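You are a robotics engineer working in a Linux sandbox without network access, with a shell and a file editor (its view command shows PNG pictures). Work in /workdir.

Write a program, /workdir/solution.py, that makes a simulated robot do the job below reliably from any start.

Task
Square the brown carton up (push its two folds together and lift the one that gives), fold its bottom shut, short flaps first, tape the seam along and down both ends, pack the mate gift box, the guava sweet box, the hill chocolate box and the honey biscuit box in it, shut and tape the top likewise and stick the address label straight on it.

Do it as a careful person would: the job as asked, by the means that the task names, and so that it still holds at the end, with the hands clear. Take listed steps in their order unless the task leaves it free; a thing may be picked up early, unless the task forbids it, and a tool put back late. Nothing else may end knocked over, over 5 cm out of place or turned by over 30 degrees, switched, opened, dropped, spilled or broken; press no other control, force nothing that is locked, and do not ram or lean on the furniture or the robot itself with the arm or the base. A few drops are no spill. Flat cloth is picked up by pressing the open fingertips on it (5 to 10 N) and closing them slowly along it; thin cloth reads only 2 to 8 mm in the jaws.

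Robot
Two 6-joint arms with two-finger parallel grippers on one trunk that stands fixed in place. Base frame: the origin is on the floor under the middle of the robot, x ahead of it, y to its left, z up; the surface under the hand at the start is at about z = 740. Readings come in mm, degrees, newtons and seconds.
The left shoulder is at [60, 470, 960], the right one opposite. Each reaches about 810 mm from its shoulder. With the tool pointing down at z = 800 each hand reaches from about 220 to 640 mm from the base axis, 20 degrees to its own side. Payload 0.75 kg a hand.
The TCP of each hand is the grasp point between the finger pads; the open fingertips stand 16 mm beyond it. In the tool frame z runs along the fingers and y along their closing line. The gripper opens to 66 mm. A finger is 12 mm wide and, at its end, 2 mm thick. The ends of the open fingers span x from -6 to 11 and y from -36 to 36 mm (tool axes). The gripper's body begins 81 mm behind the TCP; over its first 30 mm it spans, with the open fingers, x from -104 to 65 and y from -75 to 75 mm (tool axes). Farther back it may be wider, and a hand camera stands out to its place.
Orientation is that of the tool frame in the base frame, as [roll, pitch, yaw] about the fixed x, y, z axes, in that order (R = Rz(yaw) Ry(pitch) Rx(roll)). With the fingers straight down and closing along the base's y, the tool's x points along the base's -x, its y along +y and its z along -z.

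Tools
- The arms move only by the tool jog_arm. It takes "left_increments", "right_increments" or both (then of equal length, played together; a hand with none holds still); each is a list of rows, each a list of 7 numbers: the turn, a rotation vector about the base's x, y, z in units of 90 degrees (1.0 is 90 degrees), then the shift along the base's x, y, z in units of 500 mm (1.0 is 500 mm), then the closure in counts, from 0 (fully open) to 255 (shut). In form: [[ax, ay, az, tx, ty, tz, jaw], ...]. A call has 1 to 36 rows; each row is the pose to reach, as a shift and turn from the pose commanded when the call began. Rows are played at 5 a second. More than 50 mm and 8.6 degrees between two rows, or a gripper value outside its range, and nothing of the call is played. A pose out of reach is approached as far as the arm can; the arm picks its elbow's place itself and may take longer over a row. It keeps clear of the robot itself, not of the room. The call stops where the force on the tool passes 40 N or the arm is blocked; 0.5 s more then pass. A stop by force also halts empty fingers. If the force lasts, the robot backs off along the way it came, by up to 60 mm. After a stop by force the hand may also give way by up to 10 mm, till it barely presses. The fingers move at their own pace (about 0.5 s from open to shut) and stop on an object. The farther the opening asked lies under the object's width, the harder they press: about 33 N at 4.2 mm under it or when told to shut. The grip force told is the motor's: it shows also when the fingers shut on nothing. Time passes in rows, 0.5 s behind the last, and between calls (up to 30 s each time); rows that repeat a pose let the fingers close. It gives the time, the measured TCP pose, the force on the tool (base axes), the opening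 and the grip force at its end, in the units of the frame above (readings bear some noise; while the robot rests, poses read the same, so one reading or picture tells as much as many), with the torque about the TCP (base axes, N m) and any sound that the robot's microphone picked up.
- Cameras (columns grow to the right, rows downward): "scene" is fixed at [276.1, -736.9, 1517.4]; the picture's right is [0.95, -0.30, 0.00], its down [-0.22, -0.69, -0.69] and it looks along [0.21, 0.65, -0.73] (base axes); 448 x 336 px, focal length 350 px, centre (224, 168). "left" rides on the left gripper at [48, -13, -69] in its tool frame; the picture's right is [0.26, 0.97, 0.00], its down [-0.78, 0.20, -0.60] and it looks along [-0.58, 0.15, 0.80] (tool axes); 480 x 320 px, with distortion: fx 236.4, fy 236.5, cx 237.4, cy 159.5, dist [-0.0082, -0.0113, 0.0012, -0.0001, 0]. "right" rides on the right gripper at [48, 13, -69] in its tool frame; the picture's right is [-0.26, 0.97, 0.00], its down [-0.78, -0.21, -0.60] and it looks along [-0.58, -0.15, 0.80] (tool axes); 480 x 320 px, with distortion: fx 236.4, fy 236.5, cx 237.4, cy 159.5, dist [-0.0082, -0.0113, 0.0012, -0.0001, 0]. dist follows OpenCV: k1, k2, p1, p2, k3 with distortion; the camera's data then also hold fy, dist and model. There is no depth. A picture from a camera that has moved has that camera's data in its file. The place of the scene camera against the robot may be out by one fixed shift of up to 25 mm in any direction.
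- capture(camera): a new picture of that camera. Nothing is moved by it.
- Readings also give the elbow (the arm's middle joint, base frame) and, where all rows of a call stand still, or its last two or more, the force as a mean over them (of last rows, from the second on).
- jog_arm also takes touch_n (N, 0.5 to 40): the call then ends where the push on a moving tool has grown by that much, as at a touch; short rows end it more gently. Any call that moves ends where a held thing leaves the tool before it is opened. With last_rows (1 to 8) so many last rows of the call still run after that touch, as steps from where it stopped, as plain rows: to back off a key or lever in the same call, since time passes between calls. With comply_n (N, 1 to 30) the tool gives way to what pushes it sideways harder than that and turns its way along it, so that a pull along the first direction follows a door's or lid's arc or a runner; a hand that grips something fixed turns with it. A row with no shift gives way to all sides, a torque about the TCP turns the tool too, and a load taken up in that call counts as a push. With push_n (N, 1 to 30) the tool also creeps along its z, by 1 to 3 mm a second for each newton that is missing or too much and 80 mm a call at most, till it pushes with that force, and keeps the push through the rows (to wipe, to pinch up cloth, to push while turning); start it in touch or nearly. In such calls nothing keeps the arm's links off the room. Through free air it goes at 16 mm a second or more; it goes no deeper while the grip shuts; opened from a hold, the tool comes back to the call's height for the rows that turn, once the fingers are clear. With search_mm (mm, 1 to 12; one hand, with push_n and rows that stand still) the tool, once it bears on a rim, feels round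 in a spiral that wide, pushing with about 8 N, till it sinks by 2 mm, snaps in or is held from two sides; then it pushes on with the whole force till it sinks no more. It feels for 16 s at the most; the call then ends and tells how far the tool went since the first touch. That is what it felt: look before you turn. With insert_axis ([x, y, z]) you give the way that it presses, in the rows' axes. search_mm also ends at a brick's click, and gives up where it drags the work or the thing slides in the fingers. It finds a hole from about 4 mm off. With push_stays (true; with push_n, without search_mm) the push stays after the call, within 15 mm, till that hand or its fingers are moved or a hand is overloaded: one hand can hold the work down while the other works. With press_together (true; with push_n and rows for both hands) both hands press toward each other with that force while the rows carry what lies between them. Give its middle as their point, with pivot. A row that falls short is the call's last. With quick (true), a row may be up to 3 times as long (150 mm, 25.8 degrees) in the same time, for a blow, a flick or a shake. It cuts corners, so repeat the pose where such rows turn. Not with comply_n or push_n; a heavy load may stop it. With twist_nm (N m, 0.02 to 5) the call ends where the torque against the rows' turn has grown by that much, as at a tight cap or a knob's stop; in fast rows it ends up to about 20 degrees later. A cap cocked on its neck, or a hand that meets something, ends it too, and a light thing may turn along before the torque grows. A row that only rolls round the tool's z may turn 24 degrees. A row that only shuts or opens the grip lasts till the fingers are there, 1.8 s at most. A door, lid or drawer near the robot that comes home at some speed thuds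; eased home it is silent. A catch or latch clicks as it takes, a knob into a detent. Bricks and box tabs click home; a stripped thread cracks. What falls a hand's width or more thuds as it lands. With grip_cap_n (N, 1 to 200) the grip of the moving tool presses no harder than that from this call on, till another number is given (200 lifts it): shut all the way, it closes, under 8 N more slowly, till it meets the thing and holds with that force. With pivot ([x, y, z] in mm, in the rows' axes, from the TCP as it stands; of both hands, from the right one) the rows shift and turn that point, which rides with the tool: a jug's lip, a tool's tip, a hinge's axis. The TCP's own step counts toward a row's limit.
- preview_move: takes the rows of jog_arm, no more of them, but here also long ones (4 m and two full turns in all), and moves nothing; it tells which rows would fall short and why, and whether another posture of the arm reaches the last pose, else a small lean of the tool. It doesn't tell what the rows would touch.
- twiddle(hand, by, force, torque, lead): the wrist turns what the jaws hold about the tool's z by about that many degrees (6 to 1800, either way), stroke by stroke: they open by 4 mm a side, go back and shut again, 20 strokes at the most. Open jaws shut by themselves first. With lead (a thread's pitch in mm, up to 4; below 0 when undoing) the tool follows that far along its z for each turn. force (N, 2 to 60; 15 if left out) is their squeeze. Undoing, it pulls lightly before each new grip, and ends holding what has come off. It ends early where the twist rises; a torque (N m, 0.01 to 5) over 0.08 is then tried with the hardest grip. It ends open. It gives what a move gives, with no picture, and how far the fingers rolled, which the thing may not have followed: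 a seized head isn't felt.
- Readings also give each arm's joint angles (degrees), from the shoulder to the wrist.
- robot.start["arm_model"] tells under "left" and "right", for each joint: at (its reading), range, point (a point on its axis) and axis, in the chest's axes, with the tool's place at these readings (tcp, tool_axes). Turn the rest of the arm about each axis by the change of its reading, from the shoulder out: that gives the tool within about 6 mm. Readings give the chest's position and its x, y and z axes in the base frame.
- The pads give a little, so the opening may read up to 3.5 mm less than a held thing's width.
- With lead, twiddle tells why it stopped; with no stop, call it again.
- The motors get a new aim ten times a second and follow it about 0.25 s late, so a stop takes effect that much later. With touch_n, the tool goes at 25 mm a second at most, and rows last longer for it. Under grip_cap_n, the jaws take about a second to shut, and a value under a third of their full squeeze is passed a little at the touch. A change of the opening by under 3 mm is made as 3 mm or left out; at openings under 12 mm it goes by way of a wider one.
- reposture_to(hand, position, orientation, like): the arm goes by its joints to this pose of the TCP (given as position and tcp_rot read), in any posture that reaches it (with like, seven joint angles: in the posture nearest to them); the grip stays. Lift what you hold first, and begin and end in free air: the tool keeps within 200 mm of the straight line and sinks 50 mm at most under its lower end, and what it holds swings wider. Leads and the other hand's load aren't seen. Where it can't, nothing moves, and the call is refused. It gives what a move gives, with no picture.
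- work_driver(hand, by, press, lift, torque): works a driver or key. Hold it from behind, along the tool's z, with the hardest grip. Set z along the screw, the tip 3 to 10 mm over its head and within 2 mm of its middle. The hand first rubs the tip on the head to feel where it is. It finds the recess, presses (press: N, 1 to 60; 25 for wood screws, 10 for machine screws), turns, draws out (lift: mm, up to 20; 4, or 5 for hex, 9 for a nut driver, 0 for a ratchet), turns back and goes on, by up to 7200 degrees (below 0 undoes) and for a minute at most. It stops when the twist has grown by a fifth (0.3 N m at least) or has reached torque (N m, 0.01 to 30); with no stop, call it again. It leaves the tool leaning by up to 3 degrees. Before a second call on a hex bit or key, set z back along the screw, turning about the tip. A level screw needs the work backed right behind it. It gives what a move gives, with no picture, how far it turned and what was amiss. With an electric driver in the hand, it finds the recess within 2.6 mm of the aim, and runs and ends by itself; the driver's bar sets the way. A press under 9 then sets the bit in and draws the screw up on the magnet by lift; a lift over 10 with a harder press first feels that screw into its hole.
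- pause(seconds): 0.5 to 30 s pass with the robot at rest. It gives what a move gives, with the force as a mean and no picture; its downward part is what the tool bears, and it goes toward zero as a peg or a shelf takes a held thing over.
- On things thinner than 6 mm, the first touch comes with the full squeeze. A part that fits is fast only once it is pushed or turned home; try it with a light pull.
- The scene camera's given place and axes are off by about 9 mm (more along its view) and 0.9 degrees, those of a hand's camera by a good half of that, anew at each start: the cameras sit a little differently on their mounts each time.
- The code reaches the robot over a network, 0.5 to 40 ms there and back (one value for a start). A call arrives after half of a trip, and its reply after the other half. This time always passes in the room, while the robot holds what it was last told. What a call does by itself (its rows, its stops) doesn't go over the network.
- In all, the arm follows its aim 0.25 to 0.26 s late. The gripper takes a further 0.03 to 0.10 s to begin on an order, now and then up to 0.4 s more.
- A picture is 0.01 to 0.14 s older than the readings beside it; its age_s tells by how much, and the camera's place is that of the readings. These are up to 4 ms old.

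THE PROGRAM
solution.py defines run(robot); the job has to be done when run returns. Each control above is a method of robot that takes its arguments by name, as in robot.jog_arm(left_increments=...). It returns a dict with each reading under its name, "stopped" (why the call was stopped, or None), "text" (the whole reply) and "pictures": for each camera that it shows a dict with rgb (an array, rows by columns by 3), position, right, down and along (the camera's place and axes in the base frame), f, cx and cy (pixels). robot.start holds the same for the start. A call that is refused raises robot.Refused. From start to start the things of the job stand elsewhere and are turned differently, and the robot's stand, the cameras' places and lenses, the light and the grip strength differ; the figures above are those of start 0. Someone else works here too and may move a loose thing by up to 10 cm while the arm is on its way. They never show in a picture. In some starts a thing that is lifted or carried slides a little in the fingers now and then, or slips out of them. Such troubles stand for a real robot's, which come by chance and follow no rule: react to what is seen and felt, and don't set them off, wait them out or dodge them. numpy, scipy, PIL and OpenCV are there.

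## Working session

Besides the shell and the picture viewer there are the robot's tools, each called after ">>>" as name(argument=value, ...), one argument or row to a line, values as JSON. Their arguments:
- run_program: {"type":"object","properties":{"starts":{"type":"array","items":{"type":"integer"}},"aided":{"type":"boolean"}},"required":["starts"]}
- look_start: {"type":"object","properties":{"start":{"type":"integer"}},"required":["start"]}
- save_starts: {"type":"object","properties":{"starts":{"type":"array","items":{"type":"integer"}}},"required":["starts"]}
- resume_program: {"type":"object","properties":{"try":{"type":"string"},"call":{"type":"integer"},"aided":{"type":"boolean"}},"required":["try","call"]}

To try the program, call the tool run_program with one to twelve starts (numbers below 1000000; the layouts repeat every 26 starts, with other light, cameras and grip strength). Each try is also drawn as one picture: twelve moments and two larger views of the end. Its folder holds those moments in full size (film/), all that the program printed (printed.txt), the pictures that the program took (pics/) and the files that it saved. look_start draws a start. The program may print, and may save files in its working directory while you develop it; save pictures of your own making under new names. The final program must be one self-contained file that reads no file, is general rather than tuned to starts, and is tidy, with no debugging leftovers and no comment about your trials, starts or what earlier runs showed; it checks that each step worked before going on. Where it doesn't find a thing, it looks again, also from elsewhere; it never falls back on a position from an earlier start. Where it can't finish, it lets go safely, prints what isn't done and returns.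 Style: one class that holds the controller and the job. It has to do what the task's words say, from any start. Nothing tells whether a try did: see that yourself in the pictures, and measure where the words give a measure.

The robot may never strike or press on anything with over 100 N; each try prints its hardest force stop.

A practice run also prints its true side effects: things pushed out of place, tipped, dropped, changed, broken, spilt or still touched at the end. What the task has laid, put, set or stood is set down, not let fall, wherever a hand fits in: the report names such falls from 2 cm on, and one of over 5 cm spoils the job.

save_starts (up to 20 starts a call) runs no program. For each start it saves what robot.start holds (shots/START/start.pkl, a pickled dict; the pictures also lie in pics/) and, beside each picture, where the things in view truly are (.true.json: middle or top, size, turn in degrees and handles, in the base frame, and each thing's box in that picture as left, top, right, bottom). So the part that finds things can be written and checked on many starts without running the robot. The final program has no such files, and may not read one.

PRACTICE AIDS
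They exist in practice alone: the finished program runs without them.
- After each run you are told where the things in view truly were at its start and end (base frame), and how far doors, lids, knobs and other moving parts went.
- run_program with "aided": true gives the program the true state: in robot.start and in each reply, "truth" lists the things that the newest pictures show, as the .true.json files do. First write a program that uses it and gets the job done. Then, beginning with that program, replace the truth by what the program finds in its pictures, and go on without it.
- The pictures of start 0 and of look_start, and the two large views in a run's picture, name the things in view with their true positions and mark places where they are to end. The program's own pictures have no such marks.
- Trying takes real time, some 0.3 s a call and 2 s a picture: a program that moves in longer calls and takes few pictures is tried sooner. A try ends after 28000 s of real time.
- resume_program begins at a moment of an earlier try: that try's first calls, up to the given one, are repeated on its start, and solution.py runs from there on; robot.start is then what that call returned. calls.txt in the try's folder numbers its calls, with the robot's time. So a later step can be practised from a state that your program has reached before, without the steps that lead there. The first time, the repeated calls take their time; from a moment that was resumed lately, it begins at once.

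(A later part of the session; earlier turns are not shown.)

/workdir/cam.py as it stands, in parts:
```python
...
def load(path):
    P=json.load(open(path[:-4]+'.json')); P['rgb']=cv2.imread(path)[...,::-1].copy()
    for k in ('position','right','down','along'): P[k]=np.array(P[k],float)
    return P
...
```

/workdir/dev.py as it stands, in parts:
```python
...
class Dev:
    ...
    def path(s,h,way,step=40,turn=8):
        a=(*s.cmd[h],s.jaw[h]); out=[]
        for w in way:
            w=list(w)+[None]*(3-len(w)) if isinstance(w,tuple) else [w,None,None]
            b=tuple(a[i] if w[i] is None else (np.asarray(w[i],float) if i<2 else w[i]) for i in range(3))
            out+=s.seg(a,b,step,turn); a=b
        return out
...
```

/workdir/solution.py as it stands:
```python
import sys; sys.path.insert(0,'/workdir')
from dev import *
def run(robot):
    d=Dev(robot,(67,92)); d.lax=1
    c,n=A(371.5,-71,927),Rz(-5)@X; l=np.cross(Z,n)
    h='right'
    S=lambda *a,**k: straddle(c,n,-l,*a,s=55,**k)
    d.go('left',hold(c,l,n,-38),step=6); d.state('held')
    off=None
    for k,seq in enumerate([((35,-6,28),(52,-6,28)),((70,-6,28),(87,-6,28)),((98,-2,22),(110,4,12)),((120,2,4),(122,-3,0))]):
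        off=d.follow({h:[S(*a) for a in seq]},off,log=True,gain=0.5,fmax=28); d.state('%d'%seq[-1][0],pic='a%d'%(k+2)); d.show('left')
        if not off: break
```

```bash
cd /workdir; cat dry.py cam.py vw.py tr.py; for r in 014 024 025 031; do echo "#### $r"; cat runs/${r}_start13/solution.py; done
```

```text
# kinematic dry run of solution.py: python3 dry.py START [RUN CALL]
import warnings; warnings.simplefilter("ignore")
import sys,os,pickle,glob,runpy,numpy as np
sys.path.insert(0,'/workdir')
from kin import *
from tr import T
n=int(sys.argv[1])
class Mock:
    class Refused(Exception): pass
    def __init__(s):
        s.start=pickle.load(open(f'/workdir/shots/{n%26}/start.pkl','rb'))
        s.truth=list(T[n%26].values())+[dict(name='red tape gun',handles=[[400,-600,769]],centre=[480,-560,769],yaw=10,tilt=0,foot_top_z=[740,798])]
        s.start['truth']=s.truth
        s.r={k:v for k,v in s.start.items() if k!='pictures'}
        s.cmd={h:(np.array(s.r[h+'_position']),rpy(s.r[h+'_tcp_rot'])) for h in SIDE}
        if len(sys.argv)>2:
            st=pickle.load(open(glob.glob('/workdir/runs/%03d_start%d/state.pkl'%(int(sys.argv[2]),n))[0],'rb'))
            s.cmd,_,r=pickle.loads(st[int(sys.argv[3])]); s.r.update(r); s.cmd=dict(s.cmd)
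        s.t=0;s.k=0;s.pics=0
    def out(s): s.k+=1; return dict(s.r,stopped=None,text='',truth=s.truth,time_s=s.t)
    def jog_arm(s,**kw):
        for h in SIDE:
            rows=kw.get(h+'_increments')
            if not rows: continue
            c,C=s.cmd[h]; prev=(c,C); bad=None; hit=None; pv=np.array(kw.get('pivot',(0,0,0)),float)
            for w in rows:
                D=rv(np.array(w[:3])*90); p,R=c+np.array(w[3:6])*500+pv-D@pv,D@C
                if not kw.get('quick') and (np.linalg.norm(p-prev[0])>50 or np.linalg.norm(logr(R@prev[1].T))>8.6): print('DRY: row too long',s.k+1,h)
                prev=(p,R); q0=np.delete(s.r[h+'_joint angles'],2); c_=[ik(h,p,R,f) for f in (0,1)]
                if c_[0] is None: bad=(p,None); continue
                q=min((q0+wrap(v-q0) for v in c_),key=lambda v:np.abs(v-q0).sum())
                if margin(q)<3: bad=(p,q)
                s.r[h+'_joint angles']=np.insert(np.clip(q,LO,HI),2,0)
                Wp=fk(h,q,1)[3]
                for nm,pt in (('wrist',Wp-Z*35),('lump',p+R@A(-120,0,-95)),('lump',p+R@A(-120,0,-140)),('cam',p+R@A(72,0,-69)),('rail',p+R@A(0,75,-95)-Z*20*(1-abs(R[2,1]))),('rail',p+R@A(0,-75,-95)-Z*20*(1-abs(R[2,1])))):
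                    if pt[2]<742 or (pt[0]<195 and pt[2]<838): hit=(nm,np.round(pt))
            if hit: print('DRY: hits table/platform in call',s.k+1,h,hit)
            if bad: print('DRY: out of reach in call',s.k+1,h,np.round(bad[0]),None if bad[1] is None else np.round(bad[1]))
            s.r[h+'_grip_width']=max(3,66*(1-w[6]/255)); s.cmd[h]=prev; s.r[h+'_position']=prev[0]; s.r[h+'_tcp_rot']=torpy(prev[1]); L=len(rows)
        s.t+=L*0.2+0.5
        return s.out()
    def reposture_to(s,hand,position,orientation,like):
        h=hand; s.cmd[h]=(np.array(position),rpy(orientation)); s.r[h+'_position']=position; s.r[h+'_tcp_rot']=orientation; s.r[h+'_joint angles']=like; s.t+=4
        if margin(np.delete(like,2))<3: print('DRY: reposture out of reach',h,np.round(like))
        return s.out()
    def capture(s,camera): s.pics+=1; return dict(s.out(),pictures={camera:s.start['pictures'][camera]})
    def pause(s,seconds): s.t+=seconds; return s.out()
m=Mock(); os.makedirs(f'/tmp/dry_start{n}',exist_ok=True); os.chdir(f'/tmp/dry_start{n}')
import io,contextlib
buf=io.StringIO()
try:
    with contextlib.redirect_stdout(buf): runpy.run_path('/workdir/solution.py')['run'](m)
finally:
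    print('\n'.join(l for l in buf.getvalue().split('\n') if 'DRY' in l or 'UNREACH' in l)); print('calls',m.k,'time',round(m.t),'pics',m.pics)
import json,glob,cv2,numpy as np
def load(path):
    P=json.load(open(path[:-4]+'.json')); P['rgb']=cv2.imread(path)[...,::-1].copy()
    for k in ('position','right','down','along'): P[k]=np.array(P[k],float)
    return P
def pics(run,pat='*'):
    return [load(f) for f in sorted(glob.glob('/workdir/runs/%03d_*/pics/%s.png'%(run,pat)))]
def K(P): return np.array([[P['f'],0,P['cx']],[0,P.get('fy',P['f']),P['cy']],[0,0,1]])
def D(P): return np.array(P.get('dist',np.zeros(5)),float)
def Rc(P): return np.column_stack([P['right'],P['down'],P['along']])
def proj(P,pts):
    pts=np.asarray(pts,float); c=(pts.reshape(-1,3)-P['position'])@Rc(P)
    z=np.maximum(c[:,2],1e-3); x,y=c[:,0]/z,c[:,1]/z; k1,k2,p1,p2,k3=D(P); r=np.minimum(x*x+y*y,2.5)
    g=1+k1*r+k2*r*r+k3*r**3
    xd=x*g+2*p1*x*y+p2*(r+2*x*x); yd=y*g+p1*(r+2*y*y)+2*p2*x*y
    k=K(P); return np.stack([k[0,0]*xd+k[0,2],k[1,1]*yd+k[1,2]],-1).reshape(pts.shape[:-1]+(2,))
def ray(P,uv):
    uv=np.asarray(uv,float); n=cv2.undistortPoints(uv.reshape(-1,1,2),K(P),D(P)).reshape(-1,2)
    return (np.column_stack([n,np.ones(len(n))])@Rc(P).T).reshape(uv.shape[:-1]+(3,))
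def onz(P,uv,z):
    d=ray(P,uv); return P['position']+d*((z-P['position'][2])/d[...,2])[...,None]
def ortho(P,o,ex,ey,xr,yr,s=2):
    xs=np.arange(xr[0],xr[1],1/s); ys=np.arange(yr[1],yr[0],-1/s)
    G=np.asarray(o,float)+xs[None,:,None]*np.asarray(ex,float)+ys[:,None,None]*np.asarray(ey,float)
    uv=proj(P,G).astype(np.float32)
    return cv2.remap(P['rgb'],uv[...,0],uv[...,1],cv2.INTER_CUBIC)
def grid(im,xr,yr,s,step=20):
    im=im.copy()
    for x in range(int(np.ceil(xr[0]/step))*step,int(xr[1]),step):
        u=int((x-xr[0])*s); im[:,u]=im[:,u]//2+100; cv2.putText(im,str(x),(u+1,10),0,0.35,(255,255,0),1)
    for y in range(int(np.ceil(yr[0]/step))*step+step,int(yr[1]),step):
        v=int((yr[1]-y)*s); im[v]=im[v]//2+100; cv2.putText(im,str(y),(1,v-1),0,0.35,(255,255,0),1)
    return im
def save(n,im): cv2.imwrite('/workdir/view/'+n+'.png',np.ascontiguousarray(im[...,::-1]))
import sys,cv2,numpy as np,glob
# usage: vw.py run cols scale name1 name2 ...   (names ending with ~ are turned by 180)
def main(run,cols,scale,names,out='view/a.png'):
    import os
    if os.path.exists(out): os.remove(out)
    R=glob.glob('/workdir/runs/%03d_%s'%(int(run.split('_')[0]),'start'+run.split('_')[1] if '_' in run else '*'))[0]+'/'
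    fs=[]
    for n in names:
        fl=n.endswith('~'); n=n.rstrip('~')
        fs+=[(f,fl) for f in sorted(glob.glob(R+n+'.png'))]
    ims=[]
    for f,fl in fs:
        i=cv2.imread(f)
        if fl: i=np.ascontiguousarray(i[::-1,::-1])
        i=cv2.resize(i,None,fx=scale,fy=scale,interpolation=cv2.INTER_CUBIC if scale>1 else cv2.INTER_AREA)
        cv2.putText(i,f.split('/')[-1][:-4],(3,14),cv2.FONT_HERSHEY_SIMPLEX,0.5,(0,255,255),1); ims.append(i)
    h=max(i.shape[0] for i in ims); w=max(i.shape[1] for i in ims)
    M=np.zeros(((len(ims)+cols-1)//cols*h,cols*w,3),np.uint8)
    for k,i in enumerate(ims):
        r,c=divmod(k,cols); M[r*h:r*h+i.shape[0],c*w:c*w+i.shape[1]]=i
    cv2.imwrite(out,M)
if __name__=='__main__': main(sys.argv[1],int(sys.argv[2]),float(sys.argv[3]),sys.argv[4:])
import json,glob,pickle
names=set()
T={}
for s in range(26):
    T[s]={}
    for c in ['scene','left','right']:
        for t in json.load(open(f'shots/{s}/pics/000_{c}.true.json'))['things']:
            T[s][t['name']]=t; names.add(t['name'])
if __name__=='__main__':
    print(sorted(names))
    for s in range(26):
        d=pickle.load(open(f'shots/{s}/start.pkl','rb'))
        def f(n):
            t=T[s].get(n)
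            if not t: return '-'
            return '%d,%d,%d/%d'%(*t['centre'],t['yaw'])
        print(s,'|',f('brown carton'),'|',f('tape gun'),'|',f('label feeder'),'|',f('address label'),'|',f('mate gift box'),f('guava sweet box'),f('hill chocolate box'),f('honey biscuit box'),'| sh',d['arm_model']['left']['point'][1],d['arm_model']['right']['point'][1],d['chest position'])
#### 014
import sys; sys.path.insert(0,'/workdir')
from dev import *
def tilt(t): return frame(A(0,np.sin(np.radians(t)),-np.cos(np.radians(t))),Y)
def run(robot):
    d=Dev(robot); k=startno()//26
    hL,hR=[(2,8.5),(0,8.5),(2,6),(2,11)][k%4]
    o=A(417,53,0); W=lambda x,y,z:o+A(x,y,z)
    RL=tilt(-35); RR=tilt(35)
    tipL=A(0,33,16); tipR=A(0,-33,16)
    d.play({'right':d.jpath('right',W(2,-424,790)-RR@tipR,RR,0),'left':d.jpath('left',W(3,10,790)-RL@tipL,RL,0)},quiet=True)
    d.both([d.c('left')-Z*32],[d.c('right')-Z*32],step=10,quiet=True)
    g={}
    for h,t,R,up in (('left',tipL,RL,hL),('right',tipR,RR,hR)):
        d.touch(h,-Z); p=d.tip(h,t); print('tip',p,d.F(h)); p[2]+=up; g[h]=(p-R@t,R)
        d.go(h,d.c(h)+Z*(up+2),quiet=True)
    d.settle(g,rot=False,tol=1,n=6)
    print('set',d.tip('left',tipL),d.tip('right',tipR))
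    def st(tag):
        d.cap('scene'); c=d.truth['brown carton']
        print(tag,'L',d.tip('left',tipL),d.F('left'),'R',d.tip('right',tipR),d.F('right'),'e',d.pose('right')[0]-d.c('right'),'lw',d.ang('left wall'),'z',c['centre'][2])
    d.go('right',d.c('right')+Y*42,step=8,quiet=True); st('touch')
    d.go('right',d.c('right')+Z*25,step=8,quiet=True); st('lift')
    for i in range(8):
        r=d.go('right',d.c('right')+Y*6,hold=2,quiet=True); st('push')
        if r['stopped'] or d.ang('left wall')>5 or np.linalg.norm(d.F('right'))>35: break
#### 024
import sys; sys.path.insert(0,'/workdir')
from dev import *
def tilt(t): return frame(A(0,np.sin(np.radians(t)),-np.cos(np.radians(t))),Y)
def run(robot):
    d=Dev(robot,(22,29))
    RR=tilt(35); tipR=A(0,-33,16)
    def st(tag,pic=None):
        d.cap('scene',pic); c=d.truth['brown carton']
        print(tag,'R',d.tip('right',tipR),d.F('right'),'lw',d.ang('left wall'),c['centre'],c['yaw'],c['tilt'])
    d.go('left',d.c('left')+A(0,30,60),d.c('left')+A(-40,150,200),quiet=True)
    H=A(421,-197,744)
    def at(phi,r=160):
        a=np.radians(phi); return (H+r*A(0,-np.cos(a),np.sin(a))-RR@tipR,RR)
    for top in (130,140):
        d.go('right',*[at(a) for a in np.linspace(102,top,5)],step=12,hold=1,quiet=True); st(top,'s%d'%top)
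        d.go('right',*[at(a,165) for a in np.linspace(top,95,5)],at(92,210),step=12,hold=3,quiet=True); st('free','t%d'%top)
        if d.ang('left wall')<75: break
        b=d.truth['brown carton back wall']['centre']; H[1]=d.truth['brown carton']['centre'][1]-120
        f=d.ang('left wall'); d.go('right',at(f+5,200),at(f+5,160),step=10,quiet=True)
#### 025
import sys; sys.path.insert(0,'/workdir')
from dev import *
def tilt(t): return frame(A(0,np.sin(np.radians(t)),-np.cos(np.radians(t))),Y)
def run(robot):
    d=Dev(robot,(24,32))
    RR=tilt(35); tipR=A(0,-33,16)
    H=A(421,-211,744)
    def at(phi,r=160):
        a=np.radians(phi); return (H+r*A(0,-np.cos(a),np.sin(a))-RR@tipR,RR)
    d.go('right',*[at(a,168) for a in np.linspace(130,95,5)],at(92,210),step=12,hold=3,quiet=True); d.state('free',pic='a0')
    d.go('right',d.c('right')+A(-20,-150,30),quiet=True); d.state('free',pic='a1')
    d.call('pause',seconds=15); d.state('free',pic='a2')
#### 031
import sys; sys.path.insert(0,'/workdir')
from dev import *
def flap(H,th,gam=20,depth=64,back=0,dl=0):
    """H: middle of the back flap's hinge"""
    G=Ry(th); a,l,n=G.T; g=np.radians(gam); z=a*np.cos(g)+l*np.sin(g)
    return H-depth*a+dl*l-back*z,frame(z,y=-n)
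def run(robot):
    d=Dev(robot,(25,36))
    H=A(371,-155,907)
    def at(*a,j=0,dz=0,**k):
        p,R=flap(*a,dl=-10,**k); return (p+Z*dz,R,j)
    d.go('right',d.c('right')+A(0,-60,30),quiet=True)
    d.jgo('right',*at(H,8,back=55,dz=130),quiet=True)
    d.go('right',at(H,8,back=55,dz=-12),hold=1); d.state('near',pic='a1'); d.cap('right','r1')
    d.go('right',at(H,5,dz=-4),step=15,hold=1,quiet=True)
    d.go('right',at(H,0,j=255),hold=4); d.state('held')
    for k,(x,z,th) in enumerate([(365,960,10),(365,1000,35),(400,1000,65),(440,990,90),(440,980,105)]):
        d.go('right',at(A(x,-135,z),th,j=255),step=20,turn=6,hold=2); d.state('%d'%th,pic='a%d'%(k+2))
    for k,(x,z,th) in enumerate([(445,960,100),(450,945,95),(455,928,90)]):
        d.go('right',at(A(x,-135,z),th,j=255),step=10,turn=6,hold=2); d.state('%d'%th)
    d.go('right',at(A(x,-135,z),th),hold=3,quiet=True); d.go('right',at(A(x,-135,z),th,back=80),step=20,quiet=True); d.state('free',pic='a7')
```

```bash
cd /workdir; for r in 041 042 049 052 053; do echo "#### $r"; cat runs/${r}_start13/solution.py; done
```

```text
#### 041
import sys; sys.path.insert(0,'/workdir')
from dev import *
def wipe(h,c,l,n,a,w=66,r=66,dz=0,tau=0,back=0,dn=15):
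    """outer fingertip on a short flap; w: opening"""
    out=-SIDE[h]*np.cross(Z,n); a,tau=np.radians([a,tau]); f=Z*np.cos(a)-out*np.sin(a); nn=out*np.cos(a)+Z*np.sin(a)
    z=-Z*np.cos(tau)-out*np.sin(tau); z=z*np.cos(0.17)+n*np.sin(0.17); R=frame(z,x=-n); y=R[:,1]*np.sign(R[:,1]@out)
    return (c+Z*(923+dz)-SIDE[h]*122*l+dn*n+r*f+2*nn-w/2*y-R@A(0,0,16+back),R,255*(1-w/66) if w>4 else 255)
def run(robot):
    d=Dev(robot,(40,58))
    c,l,n=A(371.2,-67.5,0),Rz(-1)@Y,Rz(-18)@X
    op=lambda h,**k: (*wipe(h,c,l,n,0,3.5,**k)[:2],0)
    d.play({h:d.jpath(h,*op(h,back=70,tau=15)) for h in SIDE},quiet=True)
    d.both(*[[op(h,back=35,tau=8),op(h)] for h in SIDE],step=15,quiet=True)
    d.both(*[[wipe(h,c,l,n,0,3.5)] for h in SIDE],hold=3,quiet=True)
    n=Rz(2)@np.cross(l,Z)
    d.both(*[[wipe(h,c,l,n,0,3.5)] for h in SIDE],turn=4,hold=1,quiet=True); d.state('sq')
    off=None
    for k,seq in enumerate([((8,12),(16,18),(24,24)),((34,30),(46,36),(60,40)),((75,40),(90,40)),((102,40),(114,40),(124,40))]):
        off=d.follow({h:[wipe(h,c,l,n,a,w,tau=min(a/5,15),r=66-max(0,a-90)/4) for a,w in seq] for h in SIDE},off,log=k>0); d.state('%d'%seq[-1][0],pic='a%d'%(k+3))
        if not off: return
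    d.both(*[[wipe(h,c,l,n,100,40,dz=125,tau=28)] for h in SIDE],step=25,quiet=True); d.state('up',pic='a7')
#### 042
import sys; sys.path.insert(0,'/workdir')
from dev import *
def wipe(h,c,l,n,a,w=66,r=66,dz=0,tau=0,back=0,dn=15):
    """outer fingertip on a short flap; w: opening"""
    out=-SIDE[h]*np.cross(Z,n); a,tau=np.radians([a,tau]); f=Z*np.cos(a)-out*np.sin(a); nn=out*np.cos(a)+Z*np.sin(a)
    z=-Z*np.cos(tau)-out*np.sin(tau); z=z*np.cos(0.17)+n*np.sin(0.17); R=frame(z,x=-n); y=R[:,1]*np.sign(R[:,1]@out)
    return (c+Z*(923+dz)-SIDE[h]*122*l+dn*n+r*f+2*nn-w/2*y-R@A(0,0,16+back),R,255*(1-w/66) if w>4 else 255)
def run(robot):
    d=Dev(robot,(41,71))
    c,l,n=A(371.2,-67.5,0),Rz(-1)@Y,Rz(-18)@X
    n=Rz(2)@np.cross(l,Z)
    off={h:d.c(h)-wipe(h,c,l,n,60,40,tau=12)[0] for h in SIDE}
    for k,seq in enumerate([((75,36),(90,32)),((102,30),(114,30)),((124,30),(132,30))]):
        off=d.follow({h:[wipe(h,c,l,n,a,w,tau=min((a-30)/2,30),r=66-max(0,a-90)/4) for a,w in seq] for h in SIDE},off,log=True); d.state('%d'%seq[-1][0],pic='a%d'%(k+3))
        if not off: break
    d.both(*[[wipe(h,c,l,n,100,30,dz=30,tau=30),wipe(h,c,l,n,100,30,dz=125,tau=35)] for h in SIDE],step=25,quiet=True); d.state('up',pic='a7')
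#### 049
import sys; sys.path.insert(0,'/workdir')
from dev import *
def run(robot):
    d=Dev(robot,(47,84))
    c,n=A(371.5,-71,927),Rz(-5)@X; l=np.cross(Z,n)
    def P(h,rho,w,**k):
        out=-SIDE[h]*n
        return corner(c+87*out,out,-SIDE[h]*l,rho,w,d=32,**k)
    d.both(*[[d.c(h)+Z*50-SIDE[h]*Y*60] for h in SIDE],quiet=True)
    d.play({h:d.jpath(h,*P(h,10,66,dz=100,ds=60,do=-25),flip=h=='left') for h in SIDE},quiet=True)
    d.both(*[[P(h,10,66,dz=50,ds=15,do=-25),P(h,10,66,dz=35,do=-25),P(h,10,50,dz=-8,do=-18)] for h in SIDE],step=20,quiet=True); d.state('down',pic='a1')
    for k,(rho,w) in enumerate(((20,20),(42,16),(64,14))):
        d.both(*[[P(h,rho,w,dz=-8,do=-3)] for h in SIDE],step=15,turn=5,quiet=k<2); d.state('%d'%rho,pic='a%d'%(k+2))
    d.call('pause',seconds=6); d.state('held')
    d.both(*[[P(h,50,30,dz=0,do=-8),P(h,45,44,dz=0,ds=70,do=-14),P(h,30,44,dz=70,ds=90)] for h in SIDE],step=15,turn=5,quiet=True); d.state('out',pic='a7')
    try: c,l,n=standing(d); n=np.cross(l,Z); c=c+927*Z; print(c,l)
    except Exception: pass
    def P(h,a,w,**k):
        out=SIDE[h]*n
        return wipe(c+87*out,out,-SIDE[h]*l,a,w,gam=48,ds=5,**k)
    d.play({h:d.jpath(h,*P(h,10,60,back=150,dz=20)) for h in SIDE},quiet=True)
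    d.both(*[[P(h,10,60,back=b) for b in (70,0)] for h in SIDE],step=20,quiet=True); d.state('in',pic='b0')
    off=None
    for k,seq in enumerate([((25,44),(35,36)),((46,36),(60,36)),((75,34),(90,30),)]):
        off=d.follow({h:[P(h,a,w,tau=max(0,a)/6,r=62) for a,w in seq] for h in SIDE},off,log=k>0,gain=0.5,fmax=26); d.state('%d'%seq[-1][0],pic='b%d'%(k+1))
        if not off: break
#### 052
import sys; sys.path.insert(0,'/workdir')
from dev import *
def run(robot):
    d=Dev(robot,(50,105)); d.lax=1
    c,n=A(387,-93,927),Rz(58)@X; l=np.cross(Z,n)
    d.call('pause',seconds=3)
    d.cmd={h:d.pose(h) for h in SIDE}
    def P(h,rho,w,**k):
        out=-SIDE[h]*n
        return pliers(c+87*out,out,-SIDE[h]*l,rho,w,**k)
    d.both(*[[(d.c(h)+Z*6,None,120),(d.c(h)+Z*20-SIDE[h]*l*45,P(h,45,40,gam=50)[1],60),(d.c(h)+Z*50-SIDE[h]*l*55,P(h,30,40,gam=30)[1]),(d.c(h)+Z*110-SIDE[h]*l*45-Y*40*(h=="right"),P(h,10,40,gam=15)[1])] for h in SIDE],step=15,quiet=True); d.state('out',pic='a0')
    if 'dry' not in os.getcwd(): c,l,n=standing(d); n=np.cross(l,Z); c=c+927*Z
    print(c,l)
    def W(h,a,w,**k):
        out=-SIDE[h]*n
        return wipe(c+87*out,out,-SIDE[h]*l,a,w,gam=20,x=-SIDE[h]*l,**k)
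    d.play({h:d.jpath(h,*W(h,5,60,back=70,tau=25,ds=20)) for h in SIDE},quiet=True)
    d.both(*[[W(h,5,60,back=b,tau=25,ds=10) for b in (40,0)] for h in SIDE],step=20,quiet=True); d.state('in',pic='b0')
    off=None
    for k,seq in enumerate([((20,55),(32,50)),((46,44),(60,40)),((75,36),(90,36),)]):
        off=d.follow({h:[W(h,a,w,tau=25,r=60,ds=5+a/2.2) for a,w in seq] for h in SIDE},off,log=True,gain=0.5,fmax=26); d.state('%d'%seq[-1][0],pic='b%d'%(k+1))
        if not off: break
#### 053
import sys; sys.path.insert(0,'/workdir')
from dev import *
def run(robot):
    d=Dev(robot,(52,120)); d.lax=1
    c,n=A(386,-105,927),Rz(71)@X; l=np.cross(Z,n)
    def W(h,a,w,**k):
        out=-SIDE[h]*n
        return wipe(c+87*out,out,-SIDE[h]*l,a,w,gam=20,x=-SIDE[h]*l,**k)
    h='left'
    d.go(h,(d.pose(h)[0]+Z*5,d.pose(h)[1],0),W(h,35,66,tau=25,r=64,ds=60),step=15); d.state('open',pic='a0')
    off=d.follow({h:[W(h,a,66,tau=t,r=62,ds=65,dz=dz) for a,t,dz in ((50,20,0),(65,15,0),(80,5,0),(90,0,-2),(90,0,-4))]},log=True,gain=0.5,fmax=22); d.state('shut',pic='a1')
    d.go('right',(d.c('right')+Z*30,None,0),d.c('right')+A(0,-150,120)); d.state('free',pic='a2')
    d.cap('left','a3')
    print(d.truth)
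```

```bash
cd /workdir; for r in 056 057 061 062 064 065; do echo "#### $r"; cat runs/${r}_start13/solution.py; done; ls runs | tail -30 | tr '\n' ' '
```

```text
#### 056
import sys; sys.path.insert(0,'/workdir')
from dev import *
def run(robot):
    d=Dev(robot,(53,131)); d.lax=1
    h='right'
    d.go('left',(d.pose('left')[0]-Z*18,d.pose('left')[1]),quiet=True)
    G=Rz(33); c=A(469,-462,769); p=c+G@A(-52,-17,0); R=G@Ry(-36)@FL@Rz(180)
    d.jgo(h,p+Z*130,R,60,quiet=True); d.settle({h:(p+Z*60,R)},n=2); d.cap(h,'a0')
    d.go(h,d.c(h)-Z*58,step=15); d.settle({h:(p+2*Z,R)},n=1); d.show(h)
    d.grip(h,255,n=5); d.cap(h,'a1'); gunstate(d)
    d.go(h,d.c(h)+Z*100,step=10,hold=2); d.cap(h,'a2'); gunstate(d)
    d.go(h,d.c(h)+Z*150,step=15,hold=3); d.cap(h,'a3'); gunstate(d); d.cap('scene','a4')
#### 057
import sys; sys.path.insert(0,'/workdir')
from dev import *
def run(robot):
    d=Dev(robot,(56,145)); d.lax=1
    h='right'
    c,n=A(387,-114,929),Rz(80)@X; l=np.cross(Z,n); B=np.array([l,n,Z])
    def gp(s,z,e,o=0):
        p,R=gunpose(c+s*l+z*Z+o*n,e,l,beta=50,gx=-57); return p,R@Rz(180)
    def st(tag,cam='right'):
        d.state(tag,cam,pic=tag); P=gunstate(d); d.show(h); print('   M',d.r['right_moment'],None if P is None else B@(P-c))
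    d.jgo(h,*gp(-150,-10,85,-110),quiet=True); d.go(h,gp(-150,-30,86),hold=2,quiet=True); st('a0')
    d.go(h,gp(-120,-30,86),step=8,quiet=True); st('a1')
    d.go(h,gp(-115,10,80),gp(-105,25,70),gp(-80,15,60),step=8,turn=3,quiet=True); st('a2')
    d.go(h,gp(-30,0,55),step=8,quiet=True); st('a3')
    d.go('left',d.c('left')+Z*35+n*30,d.c('left')+Z*70+n*90,quiet=True); st('a4','scene')
    RL=frame(-Z-n*1.0,x=Z); p=c+l*20+n*70-RL[:,2]*16
    d.jgo('left',p+Z*45,RL,150,quiet=True); d.go('left',p-Z*18,step=10); st('a5','left')
    d.go(h,gp(40,-3,50),step=8,quiet=True); st('b0','left')
    d.go(h,gp(120,-3,42),step=8,quiet=True); st('b1','scene')
    d.go(h,gp(150,-3,38),step=8,quiet=True); st('b2','scene')
#### 061
import sys; sys.path.insert(0,'/workdir')
from dev import *
def run(robot):
    d=Dev(robot,(57,165)); d.lax=1
    h='right'
    c,n=A(349,-102,929),Rz(76)@X; l=np.cross(Z,n); B=np.array([l,n,Z])
    def gp(s,z,e,o=0):
        p,R=gunpose(c+s*l+z*Z+o*n,e,l,beta=50,gx=-52); return p,R@Rz(180)
    def st(tag,cam='right'):
        d.state(tag,cam); g=d.truth['red tape gun']; p,R=d.pose(h); gc=A(*g['centre']); gy=-R[:,1]; gx=unit(gc-A(*g['handles'][0])-17*gy); gy=unit(gy-gx*(gx@gy))
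        print('    roller',B@(gc+141.5*gx-50.5*gy-c),'read',B@(p+R@A(122,35,150)-c),'F',B@d.F(h),'M',d.r['right_moment'])
    d.go(h,gp(122,-3,30),gp(140,-3,30),step=5,turn=3,quiet=True); st('a0')
    for k,(s,z,e) in enumerate(((122,0,30),(108,2,30),(106,-20,30),(106,-42,30),(106,-42,38),(106,-42,46),(106,-42,54))):
        d.go(h,gp(s,z,e),step=4,turn=3,quiet=True); st('b%d'%k)
    d.go(h,gp(150,-42,54),step=8,quiet=True)
    d.go('left',d.c('left')+Z*60,quiet=True)
    d.jgo('left',*d.lookpose('left',c+l*170+n*190+Z*30,c+l*130-Z*50),0,quiet=True); d.cap('left','c0')
    d.go(h,gp(170,100,54),gp(170,100,54,-150),step=15,quiet=True); d.cap('left','c1')
    G=Rz(33); p=A(469,-462,769)+G@A(-52,-17,0); R=G@Ry(-36)@FL@Rz(180)
    d.jgo(h,p+Z*280,R,quiet=True); d.go(h,p+Z*70,quiet=True); d.go(h,p-Z*3,step=10,hold=1); d.grip(h,60,quiet=True); d.go(h,p+Z*130,step=20,quiet=True); d.cap(h); print(d.truth['red tape gun'])
    d.jgo(h,*d.lookpose(h,c-l*200-n*150+Z*70,c-l*124-Z*30),0); d.cap(h,'c2')
#### 062
import sys; sys.path.insert(0,'/workdir')
from dev import *
def run(robot):
    d=Dev(robot,(61,192)); d.lax=1
    d.state('start',pic='a0')
    c,n=A(355,-97,850),Rz(77)@X
    if 'dry' not in os.getcwd():
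        c,l,n=standing(d); n=np.cross(l,Z); c=c+850*Z
    print(c,n)
    d.go('right',d.c('right')+Z*100,quiet=True)
    for h in SIDE:
        p,R,_=sq(h,c+Z*60,n,0,25,60); d.repost(h,p,R)
    d.both(*[[sq(h,c,n,0,25,30)] for h in SIDE],step=20,hold=1); d.state('near',pic='a1')
    d.both(*[[sq(h,c,n,0,25,-18)] for h in SIDE],step=8,hold=2); d.state('sq',pic='a2')
    c=A(375,-60,0); n=Rz(85)@X
    for k,(z,phi,tau) in enumerate(((950,0,12),(950,-45,0),(950,-90,0),(950,-135,0),(950,-180,-12),(830,-180,-22),(812,-180,-22))):
        d.both(*[[sq(h,c+Z*z,n,phi,tau,-18)] for h in SIDE],step=15,turn=5,hold=2); d.state('%d'%phi,pic='a%d'%(k+3))
    d.both(*[[sq(h,c+Z*812,n,180,-22,30)] for h in SIDE],step=10); d.state('free',pic='b0')
#### 064
import sys; sys.path.insert(0,'/workdir')
from dev import *
def run(robot):
    d=Dev(robot,(61,192)); d.lax=1
    h='left'
    L=A(613,115,815)
    def lab(L,yaw,tau=20,back=0,dz=0,j=255,off=50):
        f=Rz(yaw)@X; g=np.cross(Z,f); a=Rz(yaw-off)@X; t=np.radians(tau)
        R=frame(a*np.cos(t)-Z*np.sin(t),x=np.cross(a,Z))
        return L-45*f+18*g+Z*dz-a*back-R@A(0,0,16),R,j
    def st(t):
        d.cap(h,t); d.show(h,t); print('    ',d.truth.get('address label'))
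    d.go(h,d.c(h)+A(0,60,60),quiet=True)
    d.repost(h,*lab(L,14,back=60,dz=40)[:2],flip=True); d.go(h,lab(L,14,back=45,j=130),quiet=True); d.settle({h:lab(L,14,back=45)[:2]},n=2); st('a0')
    d.go(h,d.c(h)+Rz(-36)@X*45,step=10,quiet=True); d.settle({h:lab(L,14)[:2]},n=1); st('a1')
    d.grip(h,255,n=4,quiet=True); st('a2')
    f=Rz(14)@X; c0=d.c(h)
    for k,(b,z) in enumerate(((10,20),(20,50),(40,90),(80,160))):
        d.go(h,c0-f*b+Z*z,step=8,hold=1,quiet=True); st('b%d'%k); d.cap('scene','c%d'%k)
#### 065
import sys; sys.path.insert(0,'/workdir')
from dev import *
def run(robot):
    d=Dev(robot,(64,215)); d.lax=1
    h='left'
    c,n=A(389,-44,929),Rz(96)@X; l=np.cross(Z,n); B=np.array([l,n,Z])
    def lab(L,yaw,tau=20,back=0,dz=0,j=255,off=50):
        f=Rz(yaw)@X; g=np.cross(Z,f); a=Rz(yaw-off)@X; t=np.radians(tau)
        R=frame(a*np.cos(t)-Z*np.sin(t),x=np.cross(a,Z))
        return L-45*f+18*g+Z*dz-a*back-R@A(0,0,16),R,j
    def st(t):
        d.cap('scene',t); d.cap('right','r'+t); t_=d.truth.get('address label'); print('#%d'%d.n,t,B@(d.tip(h,A(0,0,16))-c),d.F(h),B@(A(*t_['centre'])-c),t_['yaw'],t_['tilt'],t_['foot_top_z'],'R',B@(d.tip('right',A(0,0,16))-c),d.F('right'))
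    def rub(s,z,j=80):
        R=frame(-Z+n*0.55,y=n); R=frame(-Z+n*0.55,x=-Z); return c+l*s+n*36+Z*z-R@A(0,0,16),R,j
    L=c+n*40
    d.go('right',d.c('right')+Z*200,quiet=True); d.jgo('right',*rub(-30,110),quiet=True)
    d.go(h,d.c(h)+Z*50,lab(L-l*12,4,dz=85),quiet=True); st('a0')
    d.go(h,lab(L-l*10,4,dz=45),step=8,quiet=True); st('a1')
    d.go(h,lab(L,4,dz=14),step=6,quiet=True); st('a2')
    d.go('right',rub(-20,20),quiet=True); d.go('right',rub(-20,-8),step=6,hold=2,quiet=True); st('a3')
    d.go('right',rub(-45,-8),rub(15,-8),step=8,quiet=True); st('a4')
    d.grip(h,200,quiet=True); st('a5')
    d.go(h,lab(L,4,dz=14,back=40,j=200),step=6,quiet=True); st('a6')
    d.go(h,lab(L,4,dz=60,back=100,j=200),step=20,quiet=True)
    d.go('right',rub(55,-8),step=8,quiet=True); d.go('right',rub(55,100),quiet=True); st('a7')
039_start13 040_start13 041_start13 042_start13 043_start13 044_start13 045_start13 046_start13 047_start13 048_start13 049_start13 050_start13 051_start13 052_start13 053_start13 054_start13 055_start13 056_start13 057_start13 058_start13 059_start13 060_start13 061_start13 062_start13 063_start13 064_start13 065_start13 066_start13 067_start13 068_start13 
```

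View /workdir/start0/pics/000_scene.png

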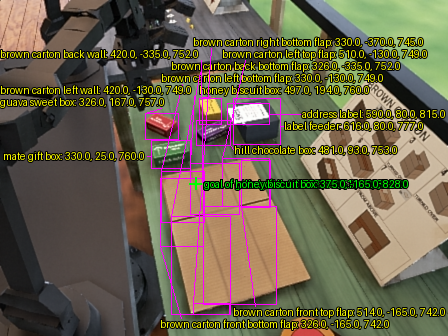

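```bash
cd /workdir; for r in 066 067 068; do echo "#### $r"; cat runs/${r}_start13/solution.py; tail -c 2500 runs/${r}_start13/printed.txt; done
```

```text
#### 066
import sys; sys.path.insert(0,'/workdir')
from dev import *
def run(robot):
    d=Dev(robot,(42,80))
    c0={h:d.c(h) for h in SIDE}
    def up(t): d.both(*[[c0[h]+Z*110] for h in SIDE],step=25,quiet=True); d.state(t)
    def down(t,dz=0): d.both(*[[c0[h]+Z*dz] for h in SIDE],step=25,quiet=True); d.state(t)
    for k in (2,2,4):
        t=time.time()
        for i in range(k): d.call('pause',seconds=30)
        d.state('held'); up('after %d'%k); down('down'); print(time.time()-t)
#83 held front [287.0, -60.0, 876.0] -94.0 90 bbf 0 btf 3 bw 93 fbf -1 lbf 128 ltf -0 lw 87 rbf 123 rtf -0
#85 after 2 front [286.0, -63.0, 876.0] -95.0 90 bbf 0 bw 92 fbf -1 lbf 77 ltf -0 lw 88 rbf 74 rtf -0 rw 88
#87 down front [287.0, -63.0, 876.0] -95.0 90 bbf 0 btf 2 bw 92 fbf -1 lbf 128 ltf -0 lw 88 rbf 122 rtf -0
214.19580960273743
#90 held front [287.0, -63.0, 876.0] -95.0 90 bbf 0 btf 2 bw 92 fbf -1 lbf 128 ltf -0 lw 88 rbf 125 rtf -0
#92 after 2 front [280.0, -64.0, 876.0] -96.0 90 bbf 0 bw 92 fbf -1 lbf 77 ltf -0 lw 88 rbf 76 rtf -0 rw 88
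#94 down front [282.0, -64.0, 876.0] -96.0 90 bbf 0 btf 1 bw 92 fbf -1 ftf 0 lbf 128 ltf -0 lw 88 rtf -0
208.7264175415039
#99 held front [282.0, -64.0, 876.0] -96.0 90 bbf 0 btf 1 bw 92 fbf -1 ftf 0 lbf 128 ltf -0 lw 88 rtf -0
#101 after 4 front [275.0, -63.0, 876.0] -96.0 90 bbf 0 bw 92 fbf -1 lbf 77 ltf -0 lw 88 rbf 76 rtf -0 rw 88
#103 down front [278.0, -63.0, 876.0] -96.0 90 bbf 0 btf 1 bw 92 fbf -1 ftf -0 lbf 128 ltf -0 lw 88 rtf -0
413.1539661884308
#### 067
import sys; sys.path.insert(0,'/workdir')
from dev import *
def run(robot):
    d=Dev(robot,(47,84)); d.lax=1
    c,n=A(371.5,-71,927),Rz(-5)@X; l=np.cross(Z,n)
    h='right'
    S=lambda *a,**k: straddle(c,n,-l,*a,**k)
    d.both([hold(c,l,n,60)],[d.c(h)+Z*60],quiet=True)
    d.go('left',hold(c,l,n,-18),step=12); d.state('held',pic='a0')
    d.jgo(h,*S(17,130,28),quiet=True); d.settle({h:S(17,100,28)[:2]},n=1); d.cap(h,'r0')
    d.go(h,d.c(h)-Z*110,step=15); d.state('down',pic='a1'); d.cap(h,'r1')
    off=None
    for k,seq in enumerate([((35,-8,28),(52,-8,28)),((70,-8,28),(87,-8,28)),((98,-2,22),(110,4,12)),((120,2,4),(122,-3,0))]):
        off=d.follow({h:[S(*a) for a in seq]},off,log=True,gain=0.5,fmax=28); d.state('%d'%seq[-1][0],pic='a%d'%(k+2)); d.cap(h,'r%d'%(k+2))
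        if not off: break
#86  l p [362.1   7.9 926.6] e [-1.5 -3.4  6.3] [-0.9 -0.5  0.7] F [ 0.7 -1.2  3.9] w 0.0 q [46 25 93 54 41  6]
#87 held front [285.0, -62.0, 876.0] -95.0 90 bbf 0 bw 92 fbf -1 ftf 1 lbf 106 ltf -0 lw 88 rbf 74 rw 88
#91  r p [ 454.6 -142.4  954.8] e [-0.1  5.4  3.4] [-1.5 -0.8 -0.3] F [-1.3  0.7  3.5] w 66.0 q [ 44  16  95 -18  42 147]
#92 down front [285.0, -62.0, 876.0] -95.0 90 bbf 0 bw 92 fbf -1 ftf 1 lbf 108 ltf -0 lw 88 rbf 90 rw 88
   #94 r miss [ 6.1  0.3 -4.1] off [-3.1 -0.1  2.1] F [6.1 4.  1.3]
   #95 r miss [ 2.7  0.1 -4.2] off [-4.4 -0.2  4.2] F [ 7.3  5.1 -0.3]
#96 52 front [274.0, -59.0, 876.0] -100.0 90 bbf 4 bw 88 fbf -1 ftf 1 lbf 108 ltf -0 lw 92 rbf 100 rw 92
   #98 r miss [ 1.7 -0.6 -2.3] off [-5.3  0.1  5.3] F [6.3 4.6 0.3]
   #99 r miss [ 1.  -0.1 -0.5] off [-5.8  0.1  5.6] F [ 6.   4.9 -0.3]
#100 87 front [251.0, -35.0, 876.0] -110.0 90 bbf 4 btf 0 bw 88 fbf -1 ftf 2 lbf 107 ltf -0 lw 92 rbf 97 rw 92
   #102 r miss [-4.9  0.2 -2.8] off [-3.3  0.1  7. ] F [ 0.1 -0.9 -1.8]
   #103 r miss [-3.7  0.9  4.5] off [-1.5 -0.4  4.7] F [-3.9 -5.5 -0.9]
#104 110 front [245.0, -29.0, 876.0] -112.0 90 bbf 1 btf -0 bw 88 fbf -1 ftf 2 lbf 108 ltf -0 lw 92 rbf 81 rw 92
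   #106 r miss [-1.6 -0.   3.8] off [-0.7 -0.4  2.8] F [-4.2 -3.9 -0.5]
   #107 r miss [-0.7  0.8  3.6] off [-0.3 -0.8  1. ] F [-4.4 -3.9  1.9]
#108 122 front [245.0, -29.0, 876.0] -112.0 90 bbf 1 btf -0 bw 88 fbf -1 ftf 2 lbf 108 ltf -0 lw 92 rbf 89 rw 92
#### 068
import sys; sys.path.insert(0,'/workdir')
from dev import *
def run(robot):
    d=Dev(robot,(67,92)); d.lax=1
    c,n=A(371.5,-71,927),Rz(-5)@X; l=np.cross(Z,n)
    h='right'
    S=lambda *a,**k: straddle(c,n,-l,*a,s=55,**k)
    d.go('left',hold(c,l,n,-38),step=6); d.state('held')
    off=None
    for k,seq in enumerate([((35,-6,28),(52,-6,28)),((70,-6,28),(87,-6,28)),((98,-2,22),(110,4,12)),((120,2,4),(122,-3,0))]):
        off=d.follow({h:[S(*a) for a in seq]},off,log=True,gain=0.5,fmax=28); d.state('%d'%seq[-1][0],pic='a%d'%(k+2)); d.show('left')
        if not off: break
#93  l p [363.7   5.6 918. ] e [ 0.1 -5.7 17.7] [-2.2 -0.9  1.1] F [ 0.   0.2 11.3] w 0.0 q [46 26 94 58 40  2]
#94 held front [286.0, -62.0, 876.0] -95.0 90 bbf 0 bw 92 fbf -1 ftf 1 lbf 115 ltf -0 lw 88 rbf 90 rw 88
   #95 r miss [ 4.6 -0.8  1.7] off [-2.3  0.4 -0.8] F [ 0.4 -1.4  3. ]
   #96 r miss [ 6.1 -0.4 -4.6] off [-5.3  0.6  1.5] F [7.2 5.4 2.5]
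#97 52 front [278.0, -61.0, 876.0] -99.0 90 bbf 6 bw 89 fbf -1 ftf 1 lbf 116 ltf -0 lw 91 rbf 98 rw 91
#97  l p [363.9   5.5 917.7] e [ 0.3 -5.8 17.4] [-2.2 -0.9  1.1] F [-0.2 -0.6 11.5] w 0.0 q [46 26 94 58 40  2]
   #98 r miss [ 6.6 -5.  -4.3] off [-8.7  3.1  3.6] F [8.5 4.3 0.5]
   #99 r miss [ 6.1 -6.  -4.4] off [-11.7   6.1   5.8] F [ 9.2  2.5 -1.7]
#100 87 front [264.0, -57.0, 876.0] -104.0 90 bbf 15 bw 88 fbf -1 ftf 4 lbf 116 ltf -0 lw 92 rbf 98 rw 92
#100  l p [357.4   2.  917.4] e [-6.2 -9.3 17.1] [-2.2 -1.2 -0.1] F [-2.5 -0.4 12.2] w 0.0 q [46 26 94 58 40  1]
   #101 r miss [-2.9 -1.9 -4.1] off [-10.3   7.1   7.9] F [ 1.2 -1.7 -2. ]
   #102 r miss [-6.1  3.8  5.6] off [-7.2  5.1  5. ] F [-2.9 -5.7 -0.6]
#103 110 front [251.0, -33.0, 878.0] -113.0 90 bbf 8 btf 0 bw 88 fbf -1 ftf 3 lbf 115 ltf -0 lw 92 rbf 94 rw 92
#103  l p [359.6   3.4 915.9] e [-4.  -7.9 15.6] [-2.  -1.3  0.1] F [-0.3 -0.5  9.5] w 0.0 q [46 26 94 58 40  1]
   #104 r miss [-0.4  2.6  6. ] off [-7.   3.8  2.1] F [-1.3 -5.4  1.6]
   #105 r miss [1.2 1.2 4.6] off [-7.6  3.2 -0.3] F [ 1.1 -2.9  2.7]
#106 122 front [249.0, -28.0, 876.0] -114.0 90 bbf 6 btf 0 bw 88 fbf -1 ftf 3 lbf 116 ltf -0 lw 92 rbf 93 rw 92
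#106  l p [359.7   3.6 915.4] e [-3.9 -7.7 15.1] [-2.  -1.3  0.1] F [-1.5 -0.3  9.4] w 0.0 q [46 26 94 58 40  1]
```

```bash
cd /workdir; cat > /tmp/lay.py <<'E'
import sys; sys.path.insert(0,'/workdir')
import json,numpy as np
for s in range(26):
    T={}
    for c in ['scene','left','right']:
        for t in json.load(open(f'/workdir/shots/{s}/pics/000_{c}.true.json'))['things']: T[t['name']]=t
    def f(n):
        t=T.get(n)
        return '      -      ' if not t else '%3d,%4d/%4d'%(*t['centre'][:2],t['yaw'])
    sc=json.load(open(f'/workdir/shots/{s}/pics/000_scene.json'))['position']
    print('%2d'%s,f('brown carton'),'|',f('brown carton back wall'),'| gun',f('red tape gun'),'| fd',f('label feeder'),'|',f('mate gift box'),f('guava sweet box'),f('hill chocolate box'),f('honey biscuit box'),'cam',np.round(sc).astype(int))
E
python3 /tmp/lay.py; python3 -c "
import json
for t in json.load(open('/workdir/shots/0/pics/000_scene.true.json'))['things']: print(t)
" | cut -c1-400
```

```text
{'name': 'brown carton', 'centre': [420.0, -165.0, 742.0], 'size': [240.0, 101.0, 4.0], 'yaw': -90.0, 'tilt': 0, 'foot_top_z': [740.0, 743.0]}
{'name': 'mate gift box', 'centre': [330.0, 25.0, 760.0], 'size': [105.0, 55.0, 40.0], 'yaw': 0.0, 'tilt': 0, 'foot_top_z': [740.0, 780.0], 'box': [151, 140, 190, 168]}
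{'name': 'brown carton inside', 'top': [375.0, -165.0, 828.0], 'size': [228.0, 158.0], 'yaw': -90.0}
{'name': 'guava sweet box', 'centre': [326.0, 167.0, 757.0], 'size': [90.0, 54.0, 34.0], 'yaw': 131.0, 'tilt': 0, 'foot_top_z': [740.0, 774.0], 'box': [145, 113, 178, 139]}
{'name': 'hill chocolate box', 'centre': [481.0, 93.0, 753.0], 'size': [100.0, 48.0, 26.0], 'yaw': -162.0, 'tilt': 0, 'foot_top_z': [740.0, 766.0], 'box': [196, 120, 230, 145]}
{'name': 'honey biscuit box', 'centre': [497.0, 194.0, 760.0], 'size': [85.0, 55.0, 40.0], 'yaw': -89.0, 'tilt': 0, 'foot_top_z': [740.0, 780.0], 'box': [199, 98, 221, 124]}
{'name': 'address label', 'centre': [590.0, 80.0, 815.0], 'size': [76.0, 114.0, 0.0], 'yaw': -90.0, 'tilt': 0, 'foot_top_z': [814.0, 816.0], 'box': [227, 103, 269, 124]}
{'name': 'brown carton left bottom flap', 'centre': [330.0, -130.0, 749.0], 'handles': [[295.0, -157.0, 750.0]], 'moves': 'turns', 'axis': [0.0, -1.0, 0.03], 'pivot': [373.0, -130.0, 749.0], 'now': 0.0, 'shut_open': [90.0, 0.0], 'box': [161, 171, 204, 222]}
{'name': 'brown carton front bottom flap', 'centre': [326.0, -165.0, 742.0], 'handles': [[291.0, -126.0, 742.0]], 'moves': 'turns', 'axis': [0.0, 1.0, 0.0], 'pivot': [369.0, -165.0, 742.0], 'now': 0.0, 'shut_open': [90.0, 0.0], 'box': [160, 178, 203, 246]}
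{'name': 'brown carton left wall', 'centre': [420.0, -130.0, 749.0], 'moves': 'turns', 'axis': [-1.0, 0.0, 0.0], 'pivot': [420.0, -215.0, 750.0], 'now': 2.0, 'shut_open': [90.0, 0.0], 'box': [190, 163, 239, 214]}
{'name': 'label feeder', 'centre': [616.0, 80.0, 777.0], 'size': [120.0, 118.0, 75.0], 'yaw': -90.0, 'tilt': 0, 'foot_top_z': [740.0, 815.0], 'box': [233, 98, 280, 144]}
{'name': 'brown carton back bottom flap', 'centre': [326.0, -335.0, 752.0], 'handles': [[291.0, -374.0, 752.0]], 'moves': 'turns', 'axis': [0.0, -1.0, 0.0], 'pivot': [369.0, -335.0, 752.0], 'now': 0.0, 'shut_open': [90.0, 0.0], 'box': [171, 216, 230, 314]}
{'name': 'brown carton left top flap', 'centre': [510.0, -130.0, 749.0], 'handles': [[545.0, -130.0, 749.0]], 'moves': 'turns', 'axis': [0.0, 1.0, -0.03], 'pivot': [467.0, -130.0, 749.0], 'now': 0.0, 'shut_open': [90.0, 0.0], 'box': [222, 158, 269, 206]}
{'name': 'brown carton front top flap', 'centre': [514.0, -165.0, 742.0], 'handles': [[549.0, -165.0, 742.0]], 'moves': 'turns', 'axis': [0.0, -1.0, 0.0], 'pivot': [471.0, -165.0, 742.0], 'now': 0.0, 'shut_open': [90.0, 0.0], 'box': [241, 160, 270, 207]}
{'name': 'brown carton back wall', 'centre': [420.0, -335.0, 752.0], 'moves': 'turns', 'axis': [-1.0, 0.0, 0.0], 'pivot': [420.0, -455.0, 750.0], 'now': 178.0, 'shut_open': [90.0, 0.0], 'box': [203, 206, 276, 304]}
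{'name': 'brown carton right bottom flap', 'centre': [330.0, -370.0, 745.0], 'handles': [[295.0, -343.0, 744.0]], 'moves': 'turns', 'axis': [0.0, 1.0, -0.03], 'pivot': [373.0, -370.0, 745.0], 'now': -0.0, 'shut_open': [90.0, 0.0], 'box': [193, 303, 229, 314]}Traceback (most recent call last):
  File "/tmp/lay.py", line 11, in <module>
    print('%2d'%s,f('brown carton'),'|',f('brown carton back wall'),'| gun',f('red tape gun'),'| fd',f('label feeder'),'|',f('mate gift box'),f('guava sweet box'),f('hill chocolate box'),f('honey biscuit box'),'cam',np.round(sc).astype(int))
                                        ~^^^^^^^^^^^^^^^^^^^^^^^^^^
  File "/tmp/lay.py", line 9, in f
    return '      -      ' if not t else '%3d,%4d/%4d'%(*t['centre'][:2],t['yaw'])
                                                                         ~^^^^^^^
KeyError: 'yaw'
```

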